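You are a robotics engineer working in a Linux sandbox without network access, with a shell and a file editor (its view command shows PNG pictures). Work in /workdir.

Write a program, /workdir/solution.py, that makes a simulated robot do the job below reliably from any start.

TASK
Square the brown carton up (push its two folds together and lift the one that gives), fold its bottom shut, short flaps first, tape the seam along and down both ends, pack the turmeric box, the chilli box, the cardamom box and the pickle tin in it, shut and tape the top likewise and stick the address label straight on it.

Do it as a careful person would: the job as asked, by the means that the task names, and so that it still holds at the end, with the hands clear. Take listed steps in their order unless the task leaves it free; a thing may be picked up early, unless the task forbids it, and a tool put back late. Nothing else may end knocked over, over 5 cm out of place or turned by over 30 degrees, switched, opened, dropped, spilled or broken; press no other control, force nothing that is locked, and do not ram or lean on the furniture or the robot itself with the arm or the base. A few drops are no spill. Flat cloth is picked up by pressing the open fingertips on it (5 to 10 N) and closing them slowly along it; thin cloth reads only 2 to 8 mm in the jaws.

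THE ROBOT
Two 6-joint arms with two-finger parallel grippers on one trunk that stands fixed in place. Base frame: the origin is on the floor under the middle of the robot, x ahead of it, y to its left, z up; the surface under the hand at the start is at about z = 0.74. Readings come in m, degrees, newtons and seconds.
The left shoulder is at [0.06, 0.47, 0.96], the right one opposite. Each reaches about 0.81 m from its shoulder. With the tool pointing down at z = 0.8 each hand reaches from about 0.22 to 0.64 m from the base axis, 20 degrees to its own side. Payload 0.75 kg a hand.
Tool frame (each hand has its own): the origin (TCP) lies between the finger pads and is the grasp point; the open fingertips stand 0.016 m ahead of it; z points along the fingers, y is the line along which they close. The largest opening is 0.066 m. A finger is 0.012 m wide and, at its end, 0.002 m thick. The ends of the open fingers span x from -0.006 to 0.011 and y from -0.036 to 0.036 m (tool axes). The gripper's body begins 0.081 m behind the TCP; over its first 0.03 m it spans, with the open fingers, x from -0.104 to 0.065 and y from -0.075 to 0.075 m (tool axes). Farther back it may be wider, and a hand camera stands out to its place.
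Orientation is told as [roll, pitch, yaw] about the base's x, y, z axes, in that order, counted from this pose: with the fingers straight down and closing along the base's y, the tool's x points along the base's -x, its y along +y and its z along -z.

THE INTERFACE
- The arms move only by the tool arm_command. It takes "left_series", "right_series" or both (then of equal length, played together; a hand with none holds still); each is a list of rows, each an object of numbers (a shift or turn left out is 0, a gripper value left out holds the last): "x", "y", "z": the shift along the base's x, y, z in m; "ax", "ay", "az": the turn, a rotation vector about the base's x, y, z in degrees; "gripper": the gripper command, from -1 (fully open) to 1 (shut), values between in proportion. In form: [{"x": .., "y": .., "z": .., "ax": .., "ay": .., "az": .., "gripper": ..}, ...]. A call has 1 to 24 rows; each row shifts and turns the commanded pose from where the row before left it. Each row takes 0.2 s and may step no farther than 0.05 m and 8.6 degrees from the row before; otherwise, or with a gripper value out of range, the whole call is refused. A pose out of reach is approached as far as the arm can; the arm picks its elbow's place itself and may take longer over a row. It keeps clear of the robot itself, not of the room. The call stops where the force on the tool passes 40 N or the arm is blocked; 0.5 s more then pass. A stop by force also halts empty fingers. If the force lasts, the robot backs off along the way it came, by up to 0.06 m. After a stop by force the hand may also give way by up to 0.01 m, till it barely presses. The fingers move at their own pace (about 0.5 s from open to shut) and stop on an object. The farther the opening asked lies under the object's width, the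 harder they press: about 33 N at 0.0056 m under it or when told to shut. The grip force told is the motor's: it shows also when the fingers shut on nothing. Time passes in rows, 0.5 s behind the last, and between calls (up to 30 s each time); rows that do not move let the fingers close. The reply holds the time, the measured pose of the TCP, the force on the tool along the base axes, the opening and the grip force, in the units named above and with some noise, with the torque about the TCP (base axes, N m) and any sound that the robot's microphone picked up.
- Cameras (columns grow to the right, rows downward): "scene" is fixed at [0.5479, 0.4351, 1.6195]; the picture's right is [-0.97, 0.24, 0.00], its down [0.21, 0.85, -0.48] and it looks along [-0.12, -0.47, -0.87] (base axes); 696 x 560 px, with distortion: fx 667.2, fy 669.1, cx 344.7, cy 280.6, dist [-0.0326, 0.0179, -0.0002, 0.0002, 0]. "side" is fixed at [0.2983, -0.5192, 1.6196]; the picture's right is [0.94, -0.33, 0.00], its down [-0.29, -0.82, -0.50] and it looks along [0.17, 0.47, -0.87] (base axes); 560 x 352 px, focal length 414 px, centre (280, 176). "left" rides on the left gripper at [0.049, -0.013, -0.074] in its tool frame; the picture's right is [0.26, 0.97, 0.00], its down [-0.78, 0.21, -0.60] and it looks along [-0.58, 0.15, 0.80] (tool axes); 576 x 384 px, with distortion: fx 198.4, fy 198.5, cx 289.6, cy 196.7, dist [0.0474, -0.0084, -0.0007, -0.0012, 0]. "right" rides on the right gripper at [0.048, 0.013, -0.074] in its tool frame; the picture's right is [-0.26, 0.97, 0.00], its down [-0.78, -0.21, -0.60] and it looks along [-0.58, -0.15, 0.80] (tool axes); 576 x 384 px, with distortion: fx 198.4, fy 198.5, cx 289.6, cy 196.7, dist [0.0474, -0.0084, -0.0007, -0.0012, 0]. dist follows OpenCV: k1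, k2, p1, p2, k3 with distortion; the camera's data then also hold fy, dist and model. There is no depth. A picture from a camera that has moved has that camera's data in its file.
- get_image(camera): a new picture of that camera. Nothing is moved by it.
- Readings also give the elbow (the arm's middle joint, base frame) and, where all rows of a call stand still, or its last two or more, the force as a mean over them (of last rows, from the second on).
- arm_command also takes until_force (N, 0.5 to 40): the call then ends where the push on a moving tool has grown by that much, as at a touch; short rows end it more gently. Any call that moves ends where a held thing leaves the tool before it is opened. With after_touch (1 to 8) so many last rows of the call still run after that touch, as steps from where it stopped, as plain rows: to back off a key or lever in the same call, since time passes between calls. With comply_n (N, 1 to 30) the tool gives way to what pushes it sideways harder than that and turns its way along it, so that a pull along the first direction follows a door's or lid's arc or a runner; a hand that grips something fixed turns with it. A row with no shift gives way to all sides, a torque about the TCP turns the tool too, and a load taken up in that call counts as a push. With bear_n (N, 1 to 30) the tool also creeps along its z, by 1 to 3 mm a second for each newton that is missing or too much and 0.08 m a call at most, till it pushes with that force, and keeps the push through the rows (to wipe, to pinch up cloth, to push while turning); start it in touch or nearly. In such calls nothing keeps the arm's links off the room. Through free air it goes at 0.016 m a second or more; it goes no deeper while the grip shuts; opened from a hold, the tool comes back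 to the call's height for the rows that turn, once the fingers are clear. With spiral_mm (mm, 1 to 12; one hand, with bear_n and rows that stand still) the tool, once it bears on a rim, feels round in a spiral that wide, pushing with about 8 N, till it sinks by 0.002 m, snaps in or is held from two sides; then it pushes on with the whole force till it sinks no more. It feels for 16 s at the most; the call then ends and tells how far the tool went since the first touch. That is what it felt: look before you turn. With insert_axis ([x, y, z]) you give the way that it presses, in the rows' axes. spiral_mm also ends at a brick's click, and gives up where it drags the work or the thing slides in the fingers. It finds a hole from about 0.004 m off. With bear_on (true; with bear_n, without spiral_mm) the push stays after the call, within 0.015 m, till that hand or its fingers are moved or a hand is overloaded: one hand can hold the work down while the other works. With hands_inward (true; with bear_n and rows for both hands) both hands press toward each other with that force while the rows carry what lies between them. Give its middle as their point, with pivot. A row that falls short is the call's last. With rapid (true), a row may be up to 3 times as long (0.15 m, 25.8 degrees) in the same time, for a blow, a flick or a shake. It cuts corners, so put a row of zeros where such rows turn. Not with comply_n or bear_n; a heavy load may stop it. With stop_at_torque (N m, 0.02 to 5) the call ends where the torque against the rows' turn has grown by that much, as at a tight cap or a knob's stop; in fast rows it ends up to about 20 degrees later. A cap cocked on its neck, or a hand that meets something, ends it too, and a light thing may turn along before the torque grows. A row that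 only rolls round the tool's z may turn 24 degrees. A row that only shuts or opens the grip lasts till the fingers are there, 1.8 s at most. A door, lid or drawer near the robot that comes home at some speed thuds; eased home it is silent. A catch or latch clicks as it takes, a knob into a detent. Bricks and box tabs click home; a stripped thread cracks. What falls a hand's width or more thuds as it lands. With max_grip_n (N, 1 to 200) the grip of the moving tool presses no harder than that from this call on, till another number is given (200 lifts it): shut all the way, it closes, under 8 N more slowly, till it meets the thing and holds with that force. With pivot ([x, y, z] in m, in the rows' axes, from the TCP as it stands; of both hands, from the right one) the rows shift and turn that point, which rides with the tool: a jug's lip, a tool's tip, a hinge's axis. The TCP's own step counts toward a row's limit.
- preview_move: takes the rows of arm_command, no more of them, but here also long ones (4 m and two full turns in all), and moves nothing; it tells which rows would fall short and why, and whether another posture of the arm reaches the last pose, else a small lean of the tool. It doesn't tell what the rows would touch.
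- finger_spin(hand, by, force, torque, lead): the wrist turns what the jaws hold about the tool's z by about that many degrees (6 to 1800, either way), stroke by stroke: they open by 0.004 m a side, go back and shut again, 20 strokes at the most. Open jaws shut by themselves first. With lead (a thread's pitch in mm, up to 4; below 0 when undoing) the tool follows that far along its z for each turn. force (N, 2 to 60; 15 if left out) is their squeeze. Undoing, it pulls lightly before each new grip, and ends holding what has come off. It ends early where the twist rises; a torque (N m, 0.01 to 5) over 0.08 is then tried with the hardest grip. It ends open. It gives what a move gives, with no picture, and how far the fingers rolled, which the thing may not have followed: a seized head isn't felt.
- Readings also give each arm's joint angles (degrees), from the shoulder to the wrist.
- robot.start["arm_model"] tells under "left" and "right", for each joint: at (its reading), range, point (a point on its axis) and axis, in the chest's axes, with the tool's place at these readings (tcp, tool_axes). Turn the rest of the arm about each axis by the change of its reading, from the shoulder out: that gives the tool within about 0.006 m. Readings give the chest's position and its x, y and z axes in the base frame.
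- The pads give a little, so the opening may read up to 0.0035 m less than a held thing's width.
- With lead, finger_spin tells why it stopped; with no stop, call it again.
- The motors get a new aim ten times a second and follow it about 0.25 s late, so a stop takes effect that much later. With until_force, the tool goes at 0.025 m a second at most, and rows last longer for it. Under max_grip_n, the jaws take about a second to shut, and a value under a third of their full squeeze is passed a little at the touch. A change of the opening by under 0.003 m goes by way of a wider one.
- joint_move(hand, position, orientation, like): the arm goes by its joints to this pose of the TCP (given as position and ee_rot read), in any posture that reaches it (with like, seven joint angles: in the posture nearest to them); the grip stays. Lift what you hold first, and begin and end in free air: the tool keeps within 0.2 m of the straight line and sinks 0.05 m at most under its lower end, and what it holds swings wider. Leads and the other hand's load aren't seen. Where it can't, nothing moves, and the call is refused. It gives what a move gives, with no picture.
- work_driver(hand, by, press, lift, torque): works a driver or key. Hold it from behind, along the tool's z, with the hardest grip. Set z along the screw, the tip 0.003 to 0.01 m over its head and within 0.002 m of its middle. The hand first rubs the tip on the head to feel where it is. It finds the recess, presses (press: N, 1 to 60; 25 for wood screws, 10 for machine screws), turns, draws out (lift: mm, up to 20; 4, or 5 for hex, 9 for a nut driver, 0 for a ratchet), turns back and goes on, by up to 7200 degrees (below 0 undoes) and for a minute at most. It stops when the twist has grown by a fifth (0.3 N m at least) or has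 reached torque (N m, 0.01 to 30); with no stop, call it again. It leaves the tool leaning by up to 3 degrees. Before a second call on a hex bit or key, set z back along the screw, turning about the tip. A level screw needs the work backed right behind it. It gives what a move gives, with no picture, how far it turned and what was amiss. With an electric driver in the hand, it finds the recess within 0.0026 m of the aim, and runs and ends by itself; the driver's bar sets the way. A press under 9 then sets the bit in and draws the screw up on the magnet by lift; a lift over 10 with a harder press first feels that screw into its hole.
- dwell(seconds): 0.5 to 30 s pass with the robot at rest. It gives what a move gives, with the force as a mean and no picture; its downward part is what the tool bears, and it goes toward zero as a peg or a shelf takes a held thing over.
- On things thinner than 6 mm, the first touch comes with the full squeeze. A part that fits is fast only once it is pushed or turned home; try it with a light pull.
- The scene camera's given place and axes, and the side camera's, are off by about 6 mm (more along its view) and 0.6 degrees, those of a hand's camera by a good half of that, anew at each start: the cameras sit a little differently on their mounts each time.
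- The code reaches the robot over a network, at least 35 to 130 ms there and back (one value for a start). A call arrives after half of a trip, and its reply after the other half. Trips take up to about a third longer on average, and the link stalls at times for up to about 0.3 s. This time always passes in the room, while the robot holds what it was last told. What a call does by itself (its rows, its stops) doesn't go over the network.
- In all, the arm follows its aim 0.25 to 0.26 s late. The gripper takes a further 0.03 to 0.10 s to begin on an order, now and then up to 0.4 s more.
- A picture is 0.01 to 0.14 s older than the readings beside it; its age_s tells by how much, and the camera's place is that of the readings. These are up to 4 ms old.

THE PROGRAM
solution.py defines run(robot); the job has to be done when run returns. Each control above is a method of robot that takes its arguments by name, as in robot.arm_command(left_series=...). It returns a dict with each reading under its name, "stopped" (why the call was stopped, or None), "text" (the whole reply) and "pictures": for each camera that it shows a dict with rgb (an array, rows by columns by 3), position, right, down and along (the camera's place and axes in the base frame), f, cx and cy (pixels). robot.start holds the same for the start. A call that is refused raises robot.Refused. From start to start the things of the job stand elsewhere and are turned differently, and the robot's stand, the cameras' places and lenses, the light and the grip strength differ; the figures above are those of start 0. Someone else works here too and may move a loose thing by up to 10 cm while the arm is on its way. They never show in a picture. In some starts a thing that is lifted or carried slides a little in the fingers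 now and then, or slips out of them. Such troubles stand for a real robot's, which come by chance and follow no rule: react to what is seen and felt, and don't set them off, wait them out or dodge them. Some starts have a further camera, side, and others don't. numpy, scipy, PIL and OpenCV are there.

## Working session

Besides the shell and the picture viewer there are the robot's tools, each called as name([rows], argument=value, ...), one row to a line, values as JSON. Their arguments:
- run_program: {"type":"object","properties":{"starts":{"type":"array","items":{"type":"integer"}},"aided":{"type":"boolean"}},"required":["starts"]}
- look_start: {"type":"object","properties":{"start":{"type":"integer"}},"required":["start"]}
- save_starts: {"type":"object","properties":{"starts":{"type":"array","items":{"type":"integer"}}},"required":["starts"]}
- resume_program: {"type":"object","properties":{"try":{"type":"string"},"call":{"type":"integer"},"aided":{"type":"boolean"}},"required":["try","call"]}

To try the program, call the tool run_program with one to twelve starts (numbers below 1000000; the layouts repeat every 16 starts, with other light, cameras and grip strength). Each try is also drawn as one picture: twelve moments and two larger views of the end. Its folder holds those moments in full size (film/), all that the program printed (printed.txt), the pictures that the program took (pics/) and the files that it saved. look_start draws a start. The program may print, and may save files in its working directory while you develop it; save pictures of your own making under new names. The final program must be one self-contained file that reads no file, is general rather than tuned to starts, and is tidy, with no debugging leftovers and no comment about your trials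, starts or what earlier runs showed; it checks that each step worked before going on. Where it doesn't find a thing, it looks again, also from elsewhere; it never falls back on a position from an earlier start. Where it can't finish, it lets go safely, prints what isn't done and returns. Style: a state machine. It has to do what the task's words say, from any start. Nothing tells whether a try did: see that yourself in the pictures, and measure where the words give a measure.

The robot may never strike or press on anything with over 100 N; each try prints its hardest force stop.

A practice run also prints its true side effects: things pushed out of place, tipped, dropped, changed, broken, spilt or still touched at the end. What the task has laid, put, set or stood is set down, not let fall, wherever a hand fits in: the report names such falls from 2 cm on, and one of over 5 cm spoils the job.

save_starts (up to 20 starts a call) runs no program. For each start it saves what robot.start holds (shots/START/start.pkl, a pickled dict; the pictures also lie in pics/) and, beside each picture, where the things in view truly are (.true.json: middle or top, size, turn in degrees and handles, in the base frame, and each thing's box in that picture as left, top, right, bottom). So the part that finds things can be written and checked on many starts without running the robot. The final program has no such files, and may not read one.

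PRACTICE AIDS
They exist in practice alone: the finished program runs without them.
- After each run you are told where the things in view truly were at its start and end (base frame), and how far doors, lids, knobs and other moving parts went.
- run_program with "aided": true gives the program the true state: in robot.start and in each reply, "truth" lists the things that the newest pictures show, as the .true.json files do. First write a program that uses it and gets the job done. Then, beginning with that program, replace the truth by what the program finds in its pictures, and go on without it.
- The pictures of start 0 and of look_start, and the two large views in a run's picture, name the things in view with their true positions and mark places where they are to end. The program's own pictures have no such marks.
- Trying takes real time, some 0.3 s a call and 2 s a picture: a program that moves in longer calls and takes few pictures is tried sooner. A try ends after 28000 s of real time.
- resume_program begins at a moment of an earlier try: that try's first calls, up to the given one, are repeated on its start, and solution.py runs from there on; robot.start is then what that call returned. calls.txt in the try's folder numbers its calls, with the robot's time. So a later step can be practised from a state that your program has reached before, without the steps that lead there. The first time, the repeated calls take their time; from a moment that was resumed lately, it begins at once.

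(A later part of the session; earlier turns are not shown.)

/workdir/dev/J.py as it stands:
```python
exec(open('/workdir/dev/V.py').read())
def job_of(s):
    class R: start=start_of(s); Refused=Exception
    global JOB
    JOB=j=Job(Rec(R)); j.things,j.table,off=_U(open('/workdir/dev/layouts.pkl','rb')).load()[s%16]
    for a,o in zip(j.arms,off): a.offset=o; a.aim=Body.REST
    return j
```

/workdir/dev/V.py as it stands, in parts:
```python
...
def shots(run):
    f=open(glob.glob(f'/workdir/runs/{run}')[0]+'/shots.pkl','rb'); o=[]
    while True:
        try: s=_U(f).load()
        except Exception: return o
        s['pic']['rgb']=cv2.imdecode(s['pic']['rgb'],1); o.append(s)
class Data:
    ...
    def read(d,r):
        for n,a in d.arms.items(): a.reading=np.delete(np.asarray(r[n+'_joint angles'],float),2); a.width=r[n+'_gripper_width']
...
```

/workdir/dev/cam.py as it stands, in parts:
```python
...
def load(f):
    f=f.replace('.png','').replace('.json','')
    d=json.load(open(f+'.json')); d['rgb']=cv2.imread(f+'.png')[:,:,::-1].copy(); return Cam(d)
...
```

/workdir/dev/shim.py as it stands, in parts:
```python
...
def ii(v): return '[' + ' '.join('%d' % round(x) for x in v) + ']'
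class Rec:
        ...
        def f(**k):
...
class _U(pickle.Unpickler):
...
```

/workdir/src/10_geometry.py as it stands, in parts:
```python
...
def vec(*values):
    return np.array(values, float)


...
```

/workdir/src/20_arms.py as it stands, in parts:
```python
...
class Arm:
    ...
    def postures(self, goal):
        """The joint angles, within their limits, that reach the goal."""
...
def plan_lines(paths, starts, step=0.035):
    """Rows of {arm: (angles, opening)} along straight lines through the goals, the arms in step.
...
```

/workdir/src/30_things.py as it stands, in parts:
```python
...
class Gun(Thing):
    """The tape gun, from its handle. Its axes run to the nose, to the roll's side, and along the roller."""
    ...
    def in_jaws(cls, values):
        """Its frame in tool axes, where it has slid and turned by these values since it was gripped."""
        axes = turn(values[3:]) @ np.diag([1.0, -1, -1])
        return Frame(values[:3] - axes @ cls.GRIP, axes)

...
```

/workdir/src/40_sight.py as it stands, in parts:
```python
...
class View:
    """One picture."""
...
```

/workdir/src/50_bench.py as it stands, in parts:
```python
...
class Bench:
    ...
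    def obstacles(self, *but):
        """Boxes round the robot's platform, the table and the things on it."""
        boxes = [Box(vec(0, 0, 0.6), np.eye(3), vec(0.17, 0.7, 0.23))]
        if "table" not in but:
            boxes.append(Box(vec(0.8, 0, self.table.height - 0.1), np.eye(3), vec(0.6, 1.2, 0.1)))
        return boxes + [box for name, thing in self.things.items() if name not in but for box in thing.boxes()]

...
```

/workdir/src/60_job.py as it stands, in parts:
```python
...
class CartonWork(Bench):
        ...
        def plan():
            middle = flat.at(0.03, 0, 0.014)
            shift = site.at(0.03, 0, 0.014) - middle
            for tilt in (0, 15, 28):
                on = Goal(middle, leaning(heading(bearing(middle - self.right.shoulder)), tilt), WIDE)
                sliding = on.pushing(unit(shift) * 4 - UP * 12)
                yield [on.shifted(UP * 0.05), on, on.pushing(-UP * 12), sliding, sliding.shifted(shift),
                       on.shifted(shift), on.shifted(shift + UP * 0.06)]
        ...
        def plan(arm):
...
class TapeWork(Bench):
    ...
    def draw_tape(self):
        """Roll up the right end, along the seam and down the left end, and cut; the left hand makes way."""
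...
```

run_program(starts=[0,3,9,15], aided=true)

```text
start 0: the program ran to its end; ended at 285 s after 186 calls; force stops 0; side effects: pa carton back bottom is still touched; pa carton front bottom is still touched; pa gun is still touched; picture: runs/053_start0/film.png
truly, at the start (base frame, m): brown carton middle [0.446, -0.085, 0.742], turned -90.0 degrees; turmeric box middle [0.313, 0.108, 0.757], turned -90.0 degrees; brown carton inside top [0.401, -0.085, 0.828], turned -90.0 degrees; chilli box middle [0.371, 0.229, 0.757], turned -142.0 degrees; cardamom box middle [0.453, 0.101, 0.755], turned 70.0 degrees; pickle tin middle [0.473, 0.26, 0.761], turned 174.0 degrees; address label middle [0.566, 0.165, 0.815], turned -90.0 degrees; brown carton left bottom flap middle [0.356, -0.05, 0.749], turned to 0.0 degrees (shut 90.0, open 0.0); brown carton front bottom flap middle [0.352, -0.085, 0.742], turned to 0.0 degrees (shut 90.0, open 0.0); brown carton left wall middle [0.446, -0.05, 0.749], turned to 2.0 degrees (shut 90.0, open 0.0); brown carton back bottom flap middle [0.352, -0.255, 0.752], turned to 0.0 degrees (shut 90.0, open 0.0); brown carton back wall middle [0.446, -0.255, 0.752], turned to 178.0 degrees (shut 90.0, open 0.0); brown carton left top flap middle [0.536, -0.05, 0.749], turned to 0.0 degrees (shut 90.0, open 0.0); brown carton front top flap middle [0.54, -0.085, 0.742], turned to 0.0 degrees (shut 90.0, open 0.0); brown carton back top flap middle [0.54, -0.255, 0.752], turned to 0.0 degrees (shut 90.0, open 0.0); label feeder middle [0.592, 0.165, 0.777], turned -90.0 degrees
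truly, at the end (base frame, m): brown carton middle [0.321, -0.225, 0.877], turned -64.0 degrees; turmeric box middle [0.313, 0.108, 0.757], turned -90.0 degrees; brown carton inside top [0.399, -0.186, 0.921], turned -64.0 degrees; chilli box middle [0.371, 0.229, 0.757], turned -142.0 degrees; cardamom box middle [0.292, 0.286, 0.755], turned 69.0 degrees; pickle tin middle [0.473, 0.26, 0.761], turned 174.0 degrees; address label middle [0.566, 0.165, 0.815], turned -90.0 degrees; brown carton left bottom flap middle [0.364, -0.117, 0.923], turned to 89.7 degrees (shut 90.0, open 0.0); brown carton left wall middle [0.345, -0.078, 0.876], turned to 89.1 degrees (shut 90.0, open 0.0); red tape gun middle [0.515, -0.384, 1.155], turned 38.0 degrees; brown carton back bottom flap middle [0.439, -0.169, 0.927], turned to 89.7 degrees (shut 90.0, open 0.0); brown carton front bottom flap middle [0.36, -0.206, 0.927], turned to 90.0 degrees (shut 90.0, open 0.0); brown carton back wall middle [0.478, -0.15, 0.877], turned to 90.9 degrees (shut 90.0, open 0.0); brown carton left top flap middle [0.345, -0.079, 0.786], turned to 0.0 degrees (shut 90.0, open 0.0); brown carton right bottom flap middle [0.435, -0.258, 0.922], turned to 92.3 degrees (shut 90.0, open 0.0); brown carton back top flap middle [0.479, -0.15, 0.783], turned to -1.2 degrees (shut 90.0, open 0.0)
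truly, parts that move: brown carton left bottom flap turns from 90 (shut) to 0 (open) degrees: 0 at the start, 0 to 94.1 on the way, 89.7 at the end; brown carton front bottom flap turns from 90 (shut) to 0 (open) degrees: 0 at the start, 0 to 90 on the way, 90 at the end; brown carton left wall turns from 90 (shut) to 0 (open) degrees: 2 at the start, 2 to 135 on the way, 89.1 at the end; brown carton back bottom flap turns from 90 (shut) to 0 (open) degrees: 0 at the start, -0.5 to 89.7 on the way, 89.7 at the end; brown carton back wall turns from 90 (shut) to 0 (open) degrees: 178 at the start, 45 to 178 on the way, 90.9 at the end; brown carton left top flap turns from 90 (shut) to 0 (open) degrees: 0 at the start, 0 to 0 on the way, 0 at the end; brown carton front top flap turns from 90 (shut) to 0 (open) degrees: 0 at the start, -0.3 to 1 on the way, -0.3 at the end; brown carton back top flap turns from 90 (shut) to 0 (open) degrees: 0 at the start, -1.2 to 0.8 on the way, -1.2 at the end
Trouble in tape: the right arm has no way to the carton.
halted

start 3: the program ran to its end; ended at 328 s after 213 calls; force stops 0; side effects: pa carton back bottom is still touched; pa carton front bottom is still touched; pa gun is still touched; picture: runs/053_start3/film.png
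truly, at the start (base frame, m): brown carton middle [0.509, -0.007, 0.742], turned -90.0 degrees; turmeric box middle [0.318, 0.113, 0.757], turned -31.0 degrees; brown carton inside top [0.464, -0.007, 0.828], turned -90.0 degrees; chilli box middle [0.377, 0.314, 0.757], turned -90.0 degrees; cardamom box middle [0.412, 0.184, 0.755], turned -91.0 degrees; pickle tin middle [0.616, 0.351, 0.761], turned -14.0 degrees; address label middle [0.539, 0.225, 0.815], turned -91.0 degrees; label feeder middle [0.565, 0.225, 0.777], turned -91.0 degrees; brown carton front bottom flap middle [0.415, -0.007, 0.742], turned to 0.0 degrees (shut 90.0, open 0.0); brown carton left bottom flap middle [0.419, 0.028, 0.749], turned to 0.0 degrees (shut 90.0, open 0.0); brown carton back bottom flap middle [0.417, -0.177, 0.752], turned to 0.0 degrees (shut 90.0, open 0.0); brown carton right bottom flap middle [0.421, -0.212, 0.745], turned to -0.0 degrees (shut 90.0, open 0.0); brown carton left wall middle [0.509, 0.028, 0.749], turned to 2.0 degrees (shut 90.0, open 0.0); brown carton back wall middle [0.511, -0.177, 0.752], turned to 178.0 degrees (shut 90.0, open 0.0); brown carton right wall middle [0.511, -0.212, 0.745], turned to 2.0 degrees (shut 90.0, open 0.0); brown carton left top flap middle [0.599, 0.029, 0.749], turned to 0.0 degrees (shut 90.0, open 0.0)
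truly, at the end (base frame, m): brown carton middle [0.316, -0.229, 0.876], turned -66.0 degrees; turmeric box middle [0.29, 0.371, 0.757], turned -104.0 degrees; brown carton inside top [0.395, -0.193, 0.921], turned -66.0 degrees; chilli box middle [0.377, 0.314, 0.757], turned -90.0 degrees; cardamom box middle [0.289, 0.234, 0.755], turned -92.0 degrees; pickle tin middle [0.616, 0.351, 0.761], turned -14.0 degrees; address label middle [0.539, 0.225, 0.815], turned -91.0 degrees; brown carton left bottom flap middle [0.363, -0.123, 0.923], turned to 89.7 degrees (shut 90.0, open 0.0); red tape gun middle [0.524, -0.383, 1.151], turned 38.0 degrees; brown carton left wall middle [0.346, -0.083, 0.876], turned to 88.6 degrees (shut 90.0, open 0.0); brown carton back bottom flap middle [0.437, -0.178, 0.928], turned to 89.2 degrees (shut 90.0, open 0.0); brown carton front bottom flap middle [0.355, -0.211, 0.927], turned to 90.0 degrees (shut 90.0, open 0.0); brown carton back wall middle [0.476, -0.16, 0.876], turned to 91.4 degrees (shut 90.0, open 0.0); brown carton right bottom flap middle [0.43, -0.266, 0.922], turned to 91.6 degrees (shut 90.0, open 0.0); brown carton left top flap middle [0.346, -0.083, 0.786], turned to 0.0 degrees (shut 90.0, open 0.0); brown carton back top flap middle [0.477, -0.16, 0.783], turned to -2.0 degrees (shut 90.0, open 0.0)
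truly, parts that move: brown carton front bottom flap turns from 90 (shut) to 0 (open) degrees: 0 at the start, -0.7 to 90 on the way, 90 at the end; brown carton left bottom flap turns from 90 (shut) to 0 (open) degrees: 0 at the start, 0 to 95.4 on the way, 89.7 at the end; brown carton back bottom flap turns from 90 (shut) to 0 (open) degrees: 0 at the start, -0.3 to 89.2 on the way, 89.2 at the end; brown carton right bottom flap turns from 90 (shut) to 0 (open) degrees: -0 at the start, -0 to 172 on the way, 91.6 at the end; brown carton left wall turns from 90 (shut) to 0 (open) degrees: 2 at the start, 2 to 135 on the way, 88.6 at the end; brown carton back wall turns from 90 (shut) to 0 (open) degrees: 178 at the start, 45 to 178 on the way, 91.4 at the end; brown carton right wall turns from 90 (shut) to 0 (open) degrees: 2 at the start, 2 to 135 on the way, 88.6 at the end; brown carton left top flap turns from 90 (shut) to 0 (open) degrees: 0 at the start, 0 to 0 on the way, 0 at the end
Trouble in tape: the right arm has no way to the carton.
halted

start 9: the program ran to its end; ended at 438 s after 286 calls; force stops 0; side effects: none; picture: runs/053_start9/film.png
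truly, at the start (base frame, m): brown carton middle [0.477, -0.238, 0.742], turned -88.0 degrees; turmeric box middle [0.329, 0.003, 0.757], turned -82.0 degrees; brown carton inside top [0.433, -0.24, 0.828], turned -88.0 degrees; chilli box middle [0.366, 0.199, 0.757], turned -50.0 degrees; cardamom box middle [0.461, -0.011, 0.755], turned -56.0 degrees; pickle tin middle [0.49, 0.088, 0.761], turned -39.0 degrees; address label middle [0.581, -0.005, 0.815], turned -93.0 degrees; brown carton left bottom flap middle [0.386, -0.206, 0.749], turned to 0.0 degrees (shut 90.0, open 0.0); brown carton front bottom flap middle [0.384, -0.242, 0.742], turned to 0.0 degrees (shut 90.0, open 0.0); brown carton left wall middle [0.476, -0.203, 0.749], turned to 2.0 degrees (shut 90.0, open 0.0); brown carton back bottom flap middle [0.39, -0.411, 0.752], turned to 0.0 degrees (shut 90.0, open 0.0); label feeder middle [0.607, -0.006, 0.777], turned -93.0 degrees; brown carton left top flap middle [0.566, -0.2, 0.749], turned to 0.0 degrees (shut 90.0, open 0.0); brown carton back wall middle [0.483, -0.408, 0.752], turned to 178.0 degrees (shut 90.0, open 0.0); brown carton front top flap middle [0.571, -0.235, 0.742], turned to 0.0 degrees (shut 90.0, open 0.0); brown carton right bottom flap middle [0.395, -0.446, 0.745], turned to -0.0 degrees (shut 90.0, open 0.0)
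truly, at the end (base frame, m): brown carton middle [0.522, -0.226, 0.792], turned -92.0 degrees; turmeric box middle [0.298, 0.115, 0.757], turned -113.0 degrees; brown carton inside top [0.435, -0.223, 0.748], turned -92.0 degrees; chilli box middle [0.366, 0.199, 0.757], turned -50.0 degrees; cardamom box middle [0.557, 0.153, 0.755], turned -56.0 degrees; pickle tin middle [0.49, 0.088, 0.761], turned -39.0 degrees; address label middle [0.581, -0.005, 0.815], turned -93.0 degrees; brown carton right top flap middle [0.43, -0.347, 0.882], turned to -0.0 degrees (shut 90.0, open 0.0); brown carton right wall middle [0.43, -0.347, 0.792], turned to 88.1 degrees (shut 90.0, open 0.0); brown carton right bottom flap middle [0.43, -0.304, 0.746], turned to 89.9 degrees (shut 90.0, open 0.0); brown carton front top flap middle [0.521, -0.226, 0.886], turned to 1.3 degrees (shut 90.0, open 0.0); brown carton back top flap middle [0.348, -0.224, 0.886], turned to -0.1 degrees (shut 90.0, open 0.0); brown carton back wall middle [0.348, -0.224, 0.792], turned to 91.9 degrees (shut 90.0, open 0.0); brown carton back bottom flap middle [0.391, -0.226, 0.742], turned to 90.0 degrees (shut 90.0, open 0.0); brown carton front bottom flap middle [0.479, -0.224, 0.742], turned to 90.2 degrees (shut 90.0, open 0.0); brown carton left bottom flap middle [0.44, -0.147, 0.746], turned to 89.9 degrees (shut 90.0, open 0.0)
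truly, parts that move: brown carton left bottom flap turns from 90 (shut) to 0 (open) degrees: 0 at the start, 0 to 94.3 on the way, 89.9 at the end; brown carton front bottom flap turns from 90 (shut) to 0 (open) degrees: 0 at the start, -1 to 90.3 on the way, 90.2 at the end; brown carton left wall turns from 90 (shut) to 0 (open) degrees: 2 at the start, 2 to 135 on the way, 88.1 at the end; brown carton back bottom flap turns from 90 (shut) to 0 (open) degrees: 0 at the start, 0 to 90.1 on the way, 90 at the end; brown carton left top flap turns from 90 (shut) to 0 (open) degrees: 0 at the start, 0 to 0.2 on the way, 0.2 at the end; brown carton back wall turns from 90 (shut) to 0 (open) degrees: 178 at the start, 45 to 178 on the way, 91.9 at the end; brown carton front top flap turns from 90 (shut) to 0 (open) degrees: 0 at the start, -0.5 to 1.4 on the way, 1.3 at the end; brown carton right bottom flap turns from 90 (shut) to 0 (open) degrees: -0 at the start, -0 to 172 on the way, 89.9 at the end
halted

start 15: the program ran to its end; ended at 296 s after 204 calls; force stops 0; side effects: pa carton back bottom is still touched; pa carton front bottom is still touched; pa gun is still touched; picture: runs/053_start15/film.png
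truly, at the start (base frame, m): brown carton middle [0.403, -0.124, 0.742], turned -78.0 degrees; turmeric box middle [0.382, 0.075, 0.757], turned 25.0 degrees; brown carton inside top [0.359, -0.133, 0.828], turned -78.0 degrees; chilli box middle [0.39, 0.241, 0.757], turned -168.0 degrees; cardamom box middle [0.561, 0.114, 0.755], turned 73.0 degrees; pickle tin middle [0.496, 0.277, 0.761], turned -88.0 degrees; address label middle [0.593, 0.254, 0.815], turned -94.0 degrees; brown carton left bottom flap middle [0.308, -0.108, 0.749], turned to 0.0 degrees (shut 90.0, open 0.0); brown carton left wall middle [0.396, -0.09, 0.749], turned to 2.0 degrees (shut 90.0, open 0.0); brown carton front bottom flap middle [0.311, -0.143, 0.742], turned to 0.0 degrees (shut 90.0, open 0.0); brown carton left top flap middle [0.484, -0.072, 0.749], turned to 0.0 degrees (shut 90.0, open 0.0); brown carton front top flap middle [0.495, -0.106, 0.742], turned to 0.0 degrees (shut 90.0, open 0.0); brown carton back bottom flap middle [0.345, -0.31, 0.752], turned to 0.0 degrees (shut 90.0, open 0.0); brown carton back wall middle [0.437, -0.291, 0.752], turned to 178.0 degrees (shut 90.0, open 0.0); brown carton back top flap middle [0.529, -0.272, 0.752], turned to 0.0 degrees (shut 90.0, open 0.0)
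truly, at the end (base frame, m): brown carton middle [0.342, -0.244, 0.876], turned -59.0 degrees; turmeric box middle [0.448, 0.142, 0.757], turned -41.0 degrees; brown carton inside top [0.416, -0.2, 0.921], turned -59.0 degrees; chilli box middle [0.39, 0.241, 0.757], turned -168.0 degrees; cardamom box middle [0.561, 0.114, 0.755], turned 73.0 degrees; pickle tin middle [0.496, 0.277, 0.761], turned -88.0 degrees; address label middle [0.593, 0.254, 0.815], turned -94.0 degrees; brown carton left bottom flap middle [0.376, -0.132, 0.923], turned to 90.0 degrees (shut 90.0, open 0.0); brown carton left wall middle [0.354, -0.095, 0.876], turned to 90.2 degrees (shut 90.0, open 0.0); red tape gun middle [0.525, -0.386, 1.151], turned 38.0 degrees; brown carton back bottom flap middle [0.453, -0.177, 0.927], turned to 89.5 degrees (shut 90.0, open 0.0); brown carton front bottom flap middle [0.379, -0.222, 0.927], turned to 90.3 degrees (shut 90.0, open 0.0); brown carton back wall middle [0.491, -0.155, 0.876], turned to 89.8 degrees (shut 90.0, open 0.0); brown carton left top flap middle [0.354, -0.095, 0.786], turned to 0.0 degrees (shut 90.0, open 0.0); brown carton right bottom flap middle [0.456, -0.268, 0.922], turned to 91.2 degrees (shut 90.0, open 0.0); brown carton back top flap middle [0.492, -0.155, 0.783], turned to -1.6 degrees (shut 90.0, open 0.0)
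truly, parts that move: brown carton left bottom flap turns from 90 (shut) to 0 (open) degrees: 0 at the start, 0 to 95 on the way, 90 at the end; brown carton left wall turns from 90 (shut) to 0 (open) degrees: 2 at the start, 2 to 135 on the way, 90.2 at the end; brown carton front bottom flap turns from 90 (shut) to 0 (open) degrees: 0 at the start, 0 to 90.3 on the way, 90.3 at the end; brown carton left top flap turns from 90 (shut) to 0 (open) degrees: 0 at the start, 0 to 0 on the way, 0 at the end; brown carton front top flap turns from 90 (shut) to 0 (open) degrees: 0 at the start, -1.6 to 1.2 on the way, -1.6 at the end; brown carton back bottom flap turns from 90 (shut) to 0 (open) degrees: 0 at the start, -1.3 to 89.5 on the way, 89.5 at the end; brown carton back wall turns from 90 (shut) to 0 (open) degrees: 178 at the start, 45 to 178 on the way, 89.8 at the end; brown carton back top flap turns from 90 (shut) to 0 (open) degrees: 0 at the start, -1.6 to 2.7 on the way, -1.6 at the end
Trouble in tape: the right arm has no way to the carton.
halted
```

```bash
cd /workdir; awk '/== stand/{c++} c>=1' runs/053_start9/log.txt | grep -v "   a \|m .*\(fold_\|crease\)" | cut -c1-175 | sed 's/doubt ([0-9 ]*) cpu [0-9.]*//'; grep -h see_gun_in runs/053*/log.txt
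```

```text
== stand call 101 t 164.7 cpu 14
  see 113 carton moved 1.9 Tube (390 -291) yaw 3.9 corner 68.4 sup 0.64 n 309   | true (376 -176 742) y-86.0 t0 lw=69
   m 118 carry_carton:1437 | l (372 -48 854) e(-1 0 -4) F[-4 11 1] w60.1 q5=-65 | r (390 -296 871) e(0 -1 2) F[4 -8 -5] w59.9 q5=95
   m 120 carry_carton:1438 | l (384 -63 899) e(4 3 -8) F[4 -2 -7] w60.1 q5=-29 | r (501 -286 900) e(0 -3 -7) F[-8 -6 3] w59.9 q5=108
   m 121 carry_carton:1440 | l (373 -47 874) e(2 2 -3) F[5 -7 -5] w60.1 q5=-36 | r (509 -302 870) e(-1 -1 -6) F[-11 1 3] w59.9 q5=109
   m 122 carry_carton:1441 | l (356 -24 883) e(-1 -1 -1) F[3 -7 -4] w60.1 q5=-38 | r (523 -329 878) e(0 -2 -6) F[-14 0 3] w59.9 q5=113
  see 126 carton moved 11.3 Carton (411 -186) yaw 23.9 corner 93.7 flaps [1 0 1 2] sup 0.72 n 444   | true (328 -228 876) y-66.0 t90 lw=92
== place_carton call 126 t 199.3 cpu 17
  see 135 carton moved 1.6 Carton (411 -187) yaw 23.7 corner 93.9 flaps [1 0 2 1] sup 0.65 n 408   | true (328 -228 876) y-66.0 t90 lw=92
   m 138 carry_carton:1437 | l (363 -71 893) e(2 2 0) F[-6 13 3] w60.1 q5=-41 | r (462 -302 894) e(1 -2 1) F[14 -5 -4] w59.9 q5=99
   m 139 carry_carton:1438 | l (357 -76 896) e(3 4 -7) F[-4 10 0] w60.1 q5=-40 | r (466 -302 902) e(0 -1 -2) F[-8 -4 1] w59.9 q5=100
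   m 140 carry_carton:1440 | l (345 -57 899) e(2 1 5) F[4 -7 -6] w60.1 q5=-44 | r (476 -321 893) e(-1 1 0) F[-10 1 2] w59.9 q5=102
   m 141 carry_carton:1441 | l (330 -31 904) e(1 0 6) F[4 -6 -5] w60.1 q5=-47 | r (490 -347 905) e(0 0 -1) F[-10 0 2] w59.9 q5=106
  see 145 carton moved 1.3 Carton (411 -189) yaw 27.1 corner 90.9 flaps [1 0 1 1] sup 0.67 n 424   | true (327 -231 876) y-63.0 t90 lw=89
== place_carton call 145 t 217.8 cpu 19
== shut call 145 t 217.8 cpu 19
  see 152 carton moved 0.8 Carton (410 -189) yaw 27.2 corner 90.7 flaps [1 -1 2 2] sup 0.72 n 342   | true (327 -231 876) y-63.0 t90 lw=89
  see 162 carton moved 13.9 Carton (416 -201) yaw 27.1 corner 88.7 flaps [94 48 1 -1] sup 0.76 n 349   | true (332 -242 877) y-63.0 t90 lbf=94 lw=87 rbf=51
  see 174 carton moved 2.7 Carton (416 -202) yaw 28.0 corner 89.0 flaps [95 91 -2 -1] sup 0.71 n 295   | true (332 -242 876) y-62.0 t90 lbf=94 lw=87 rbf=91
  see 186 carton moved 2.3 Carton (418 -201) yaw 28.2 corner 89.0 flaps [96 92 70 1] sup 0.78 n 336   | true (334 -241 876) y-62.0 t90 fbf=71 lbf=89 lw=87 r
  see 207 carton moved 3.7 Carton (415 -202) yaw 28.7 corner 89.5 flaps [90 91 86 85] sup 0.64 n 444   | true (332 -244 876) y-62.0 t90 bbf=85 fbf=87 lbf=89
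== tape call 207 t 292.8 cpu 24
  see 213 gun moved 1.4 Gun (427 -700) yaw 17.4 sup 0.67 n 194   | true (504 -659 769) y17.0 t0
   m 214 take_gun:1581 | r (471 -684 762) e(-2 0 -1) F[2 -1 4] w50.4 q5=52
   m 215 take_gun:1582 | r (471 -684 761) e(-3 0 -1) F[0 -2 4] w21.7 q5=52
   m 216 take_gun:1588 | r (374 -633 965) e(3 -2 1) F[0 0 -9] w21.7 q5=106
  see_gun_in_hand 224 ('(190 33 20)', '[0 -9 0]') cpu 0.2
  see 230 carton moved 0.7 Carton (415 -202) yaw 28.7 corner 89.3 flaps [91 92 88 86] sup 0.65 n 330   | true (331 -244 876) y-62.0 t90 bbf=88 fbf=90 lbf=90
  heard 231 rip, rip
   m 231 draw_tape:1642 | r (470 -302 959) e(-4 10 5) F[1 -1 -10] w21.7 q5=-25
   m 232 draw_tape:1643 | r (467 -292 947) e(5 -2 5) F[5 -2 9] w21.7 q5=-21
  heard 233 rip, rip, rip
   m 233 draw_tape:1646 | r (420 -217 946) e(1 -6 5) F[6 1 5] w21.7 q5=-8
   m 234 draw_tape:1651 | l (423 -82 959) e(-4 1 1) F[-10 9 1] w10.4 q5=59
   m 236 draw_tape:1653 | l (436 -106 939) e(1 0 4) F[8 -7 16] w10.3 q5=59
  heard 237 rip, rip
   m 237 draw_tape:1654 | r (376 -124 947) e(5 -1 5) F[-1 -6 5] w21.7 q5=-25
  heard 238 rip, rip
  heard 239 rip
   m 239 draw_tape:1655 | r (362 -104 895) e(12 -21 3) F[-2 5 0] w24.6 q5=-60
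  heard 240 snap
   m 240 draw_tape:1656 | r (326 -37 985) e(5 -6 2) F[0 -2 -9] w22.5 q5=-51
   m 241 draw_tape:1658 | l (457 -21 983) e(1 -2 3) F[13 -8 0] w10.4 q5=66
   m 249 put_gun_back:1604 | r (470 -683 771) e(-3 2 -2) F[1 0 -1] w21.7 q5=53
   m 250 put_gun_back:1607 | r (469 -684 761) e(-4 2 -1) F[2 -1 6] w21.7 q5=51
   m 251 put_gun_back:1608 | r (469 -684 759) e(-4 2 -3) F[2 0 2] w49.7 q5=51
   m 252 put_gun_back:1609 | r (471 -684 831) e(-2 1 -2) F[0 0 -5] w49.7 q5=61
== check_tape call 252 t 380.1 cpu 27
  see 263 carton moved 3.7 Carton (413 -199) yaw 28.5 corner 89.6 flaps [91 90 91 85] sup 0.69 n 464   | true (330 -241 876) y-62.0 t90 bbf=90 fbf=90 lbf=89
  tape_gaps 263 [] cpu 1.4
== turn call 263 t 396.9 cpu 28
  see 274 carton moved 0.5 Carton (413 -199) yaw 28.4 corner 89.4 flaps [92 90 88 86] sup 0.71 n 426   | true (330 -241 876) y-62.0 t90 bbf=90 fbf=90 lbf=89
   m 275 carry_carton:1437 | l (351 -90 853) e(-3 0 -2) F[-8 12 4] w60.0 q5=-39 | r (474 -312 857) e(1 -4 1) F[12 -8 -2] w60.1 q5=92
   m 277 carry_carton:1438 | l (444 -91 855) e(4 5 -9) F[-11 18 1] w59.5 q5=-45 | r (442 -348 870) e(2 -4 5) F[0 -7 -5] w59.6 q5=71
   m 278 carry_carton:1440 | l (441 -74 807) e(1 2 -7) F[12 -10 -5] w59.5 q5=-43 | r (439 -364 817) e(-1 0 3) F[-6 1 2] w59.6 q5=66
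   m 279 carry_carton:1441 | l (441 -53 830) e(1 2 -5) F[9 -10 -4] w59.5 q5=-43 | r (441 -386 840) e(1 -1 5) F[-1 0 -5] w59.6 q5=69
  see 283 carton moved 7.1 Carton (440 -223) yaw -2.1 corner 92.3 flaps [1 1 1 2] sup 0.77 n 356   | true (522 -226 792) y-92.0 t90 bbf=90 fbf=90 lbf=89 lw=
== pack call 286 t 438.2 cpu 30
== END call 286 t 438.2
  see_gun_in_hand 186 ('(187 33 43)', '[-1 -17 0]') cpu 0.1
  see_gun_in_hand 204 ('(189 35 46)', '[0 -16 1]') cpu 0.2
  see_gun_in_hand 213 ('(188 32 45)', '[0 -17 0]') cpu 0.1
  see_gun_in_hand 224 ('(190 33 20)', '[0 -9 0]') cpu 0.2
```

```bash
cd /workdir && cat >> dev/J.py <<'EOF'
def ck(run,c=None):
    global JOB
    fs=sorted(glob.glob(f'/workdir/runs/{run}/ck_*.pkl'),key=lambda f:int(f.split('ck_')[1][:-4])); f=fs[-1] if c is None else f'/workdir/runs/{run}/ck_{c}.pkl'
    JOB=j=_U(open(f,'rb')).load()[1]; return j
def views_of(run,j,a,b):
    o=[]
    for s in shots(run):
        if a<=s['call']<=b:
            for arm in j.arms: arm.reading=np.delete(np.asarray(s['read'][arm.name+'_joint angles'],float),2); arm.width=s['read'][arm.name+'_gripper_width']
            v=View(j.eyes.cameras[s['camera']],s['pic']); v.call=s['call']; v.truth={t['name']:t for t in s['truth'] or []}; o.append(v)
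    return o
EOF
cat > /tmp/t.py <<'EOF'
exec(open('/workdir/dev/J.py').read())
for s in (0,3,15):
    j=ck('053_start%d'%s); j.see_gun_in_hand=lambda: Gun.in_jaws(vec(0,0,0,0,-17,0))
    def ro(name,arm,plan):
        path=plan()[0]; boxes=j.obstacles('carton','table')
        for q in arm.postures(path[0]):
            print(s,ii(q),[k for k in range(1,len(path)+1) if plan_lines({arm:path[:k]},{arm:q}) is None][:1])
        if s==0:
          for g in path: print([ii(q) for q in arm.postures(g)])
        raise Halt
    j.reach_one=ro
    try: j.draw_tape()
    except Halt: pass
EOF
python3 /tmp/t.py; grep -h "take_gun" runs/053_start{0,3,15,9}/log.txt | cut -c1-120 | grep -v 1582
```

```text
0 [-1 -7 126 107 29 -110] [9]
0 [-1 -7 126 -73 -29 70] [9]
['[-1 -7 126 107 29 -110]', '[-1 -7 126 -73 -29 70]']
['[4 -10 128 113 25 -114]', '[4 -10 128 -67 -25 66]']
['[4 -12 124 99 23 -98]', '[4 -12 124 -81 -23 82]']
['[5 -14 121 88 22 -87]', '[5 -14 121 -92 -22 93]']
['[6 -15 120 80 21 -77]', '[6 -15 120 -100 -21 103]']
['[10 -16 120 79 18 -75]', '[10 -16 120 -101 -18 105]']
['[10 -16 122 86 17 -83]', '[10 -16 122 -94 -17 97]']
['[12 -16 123 86 16 -83]', '[12 -16 123 -94 -16 97]']
['[32 -17 124 -81 3 90]', '[32 -17 124 99 -3 -90]']
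['[58 -9 115 -82 31 91]', '[58 -9 115 98 -31 -89]']
['[66 -3 108 -81 40 87]', '[66 -3 108 99 -40 -93]']
['[72 2 101 -79 48 80]', '[72 2 101 101 -48 -100]']
['[80 15 86 -78 60 67]', '[80 15 86 102 -60 -113]']
['[86 34 69 -83 71 49]', '[86 34 69 97 -71 -131]']
['[85 32 75 -85 71 51]', '[85 32 75 95 -71 -129]']
['[84 30 79 -86 70 54]', '[84 30 79 94 -70 -126]']
['[84 32 81 -87 69 57]', '[84 32 81 93 -69 -123]']
['[81 22 90 -86 63 69]', '[81 22 90 94 -63 -111]']
['[75 10 104 -89 50 94]', '[75 10 104 91 -50 -86]']
['[77 15 99 -87 53 93]', '[77 15 99 93 -53 -87]']
['[80 15 77 -73 61 62]', '[80 15 77 107 -61 -118]']
3 [-2 -11 130 108 29 -111] [9]
3 [-2 -11 130 -72 -29 69] [9]
15 [-4 -2 119 100 36 -106] [10]
15 [-4 -2 119 -80 -36 74] [10]
   a 172 take_gun:1580 r (418 -533 832) e(0 -2 0) [-8 16 116 -3 51 163] 10.8s
   m 176 take_gun:1581 | r (416 -529 760) e(-2 2 -2) F[3 0 3] w50.3 q5=38
   m 178 take_gun:1588 | r (406 -529 959) e(1 0 -5) F[0 -1 -9] w21.6 q5=118
   a 199 take_gun:1580 r (464 -501 833) e(-1 0 0) [-3 22 106 -3 52 156] 11.5s
   m 203 take_gun:1581 | r (462 -501 761) e(-2 0 -1) F[0 0 3] w50.7 q5=41
   m 205 take_gun:1588 | r (411 -496 961) e(2 1 -2) F[1 0 -10] w21.5 q5=113
   a 190 take_gun:1580 r (464 -534 832) e(0 0 -1) [-10 23 105 1 52 166] 10.5s
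   m 194 take_gun:1581 | r (460 -535 761) e(-4 -1 -1) F[1 0 3] w50.5 q5=41
   m 196 take_gun:1588 | r (409 -528 961) e(3 -3 -3) F[1 1 -9] w21.7 q5=116
   a 210 take_gun:1580 r (473 -686 832) e(0 -2 0) [-28 32 89 -1 62 133] 10.0s
   m 214 take_gun:1581 | r (471 -684 762) e(-2 0 -1) F[2 -1 4] w50.4 q5=52
   m 216 take_gun:1588 | r (374 -633 965) e(3 -2 1) F[0 0 -9] w21.7 q5=106
```

```bash
cd /workdir && sed -n '/def gun_lift\|def lifting\|def take_gun/,/def put_gun_back/p' bak/src_048/*job*.py | head -40; grep -n -B12 "def take_gun" bak/src_048/*job*.py; grep -h "roller \[" runs/04[3-8]*/log.txt; sed -n 176,187p runs/053_start0/calls.txt | cut -c1-100;  sed -n 214,224p runs/053_start9/calls.txt | cut -c1-100
```

```text
    def take_gun(self):
        body, arm, gun = self.body, self.right, self.gun
        arm.point = NONE
        path = body.approach(arm, *self.gun_grips(), fitting=lambda q: q[4] > 0 and q[5] > 0)
        body.move(right=path[1], step=0.012)
        body.move(right=Goal(opening=0))
        arm.weight = gun.WEIGHT / 2
        body.move(right=path[2:], step=0.02)
        arm.weight = gun.WEIGHT
        self.gun_way = arm.aim, path
        self.gun_in_hand = Gun(gun.GRIP * vec(-1, 1, 1), np.diag([1.0, -1, -1]))
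        self.see_gun_in_hand()
        arm.point = self.gun_in_hand.at(gun.ROLLER)
        arm.load = np.array([(*self.gun_in_hand.at(ball[:3]), ball[3]) for ball in gun.BALLS])
        for q in self.GUN_HANGING:
            body.swing(arm, q)

    GUN_HANGING = vec(10, -10, 105, -70, 70, 80), vec(0, -15, 115, -70, -30, 70)

    def put_gun_back(self):
156-
157-    def gun_grips(self):
158-        """Ways down to the gun's handle and up again with its nose trailing on the table."""
159-        gun = self.gun
160-        for aside in (0, 4, 8, 12, 16):
161-            nose, place = about_z(aside) @ gun.axes[:, 0], gun.at(gun.GRIP)
162-            inwards = (self.right.shoulder - place) * vec(1, 1, 0)
163-            inwards -= unit(inwards) * 0.35
164-            path = [Goal(place + inwards * a / 50 + UP * (0.195 * sin(a) - 0.022 * (1 - cos(a))),
165-                         about_z(a / 3) @ tool_axes(-nose * sin(a) - UP * cos(a), nose)) for a in (0, 15, 30, 50)]
166-            yield [Goal(place + UP * 0.07, path[0].axes, 0.05)] + path + [Goal(path[-1].place + UP * 0.06)]
167-
168:    def take_gun(self):
  roller [ 0.188   0.0325 -0.007 ] [ 0.1915  0.0339 -0.0061]
  roller [ 0.188   0.0325 -0.007 ] [0.1969 0.0331 0.0042]
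176 272.0 s arm_command
177 273.5 s arm_command
178 276.7 s arm_command
179 280.3 s arm_command
180 282.4 s arm_command
181 283.6 s joint_move
182 284.6 s arm_command
183 284.7 s get_image
184 284.8 s get_image
185 284.9 s get_image
186 285.0 s get_image
214 305.1 s arm_command
215 306.8 s arm_command
216 310.2 s arm_command
217 313.4 s arm_command
218 315.6 s arm_command
219 316.8 s joint_move
220 317.9 s arm_command
221 317.9 s get_image
222 318.0 s get_image
223 318.1 s get_image
224 318.2 s get_image
```

```bash
cd /workdir && ls && ls src dev runs | head -120 && wc -l src/*.py
```

```text
__pycache__
bak
dev
pics
runs
shots
solution.py
src
start0
v
dev:
J.py
S.py
V.py
b.sh
c1.py
c2.py
c3.py
c4.py
c5.py
cal.pkl
cam.py
d1.py
dl.sh
dry.py
dry.sh
dry2.py
e1.py
e10.py
e11.py
e12.py
e13.py
e14.py
e15.py
e16.py
e2.py
e3.py
e4.py
e5.py
e6.py
e7.py
e8.py
e9.py
ed.py
f1.py
f2.py
f3.py
f4.py
f5.py
f6.py
face.py
k1.py
k2.py
k3.py
k4.py
k5.py
k6.py
k7.py
l1.py
l2.py
last.sh
layouts.pkl
lg.sh
lib0.py
lib1.py
mk.sh
mock.py
mont.py
pnp.pkl
pv.sh
shim.py
t.py
t2.py
tail.py
top16.py
v1.py
x1.py
x2.py
x3.py
x4.py
x5.py
x6.py

runs:
002_start0
003_start0
004_start0
004_start11
004_start3
005_start0
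006_start0
007_start0
008_start0
009_start0
010_start0
011_start0
012_start0
013_start0
014_start0
015_start0
016_start0
017_start0
018_start0
019_start0
020_start0
021_start0
022_start0
023_start0
024_start0
025_start0
026_start0
027_start0
028_start0
029_start0
030_start0
031_start0
032_start0
033_start0
034_start0
035_start0
036_start0
037_start0
038_start0
039_start0
040_start0
041_start0
042_start0
043_start0
044_start0
045_start0
  143 src/10_geometry.py
  387 src/20_arms.py
  257 src/30_things.py
  301 src/40_sight.py
  117 src/50_bench.py
  558 src/60_job.py
  171 src/70_states.py
 1934 total
```

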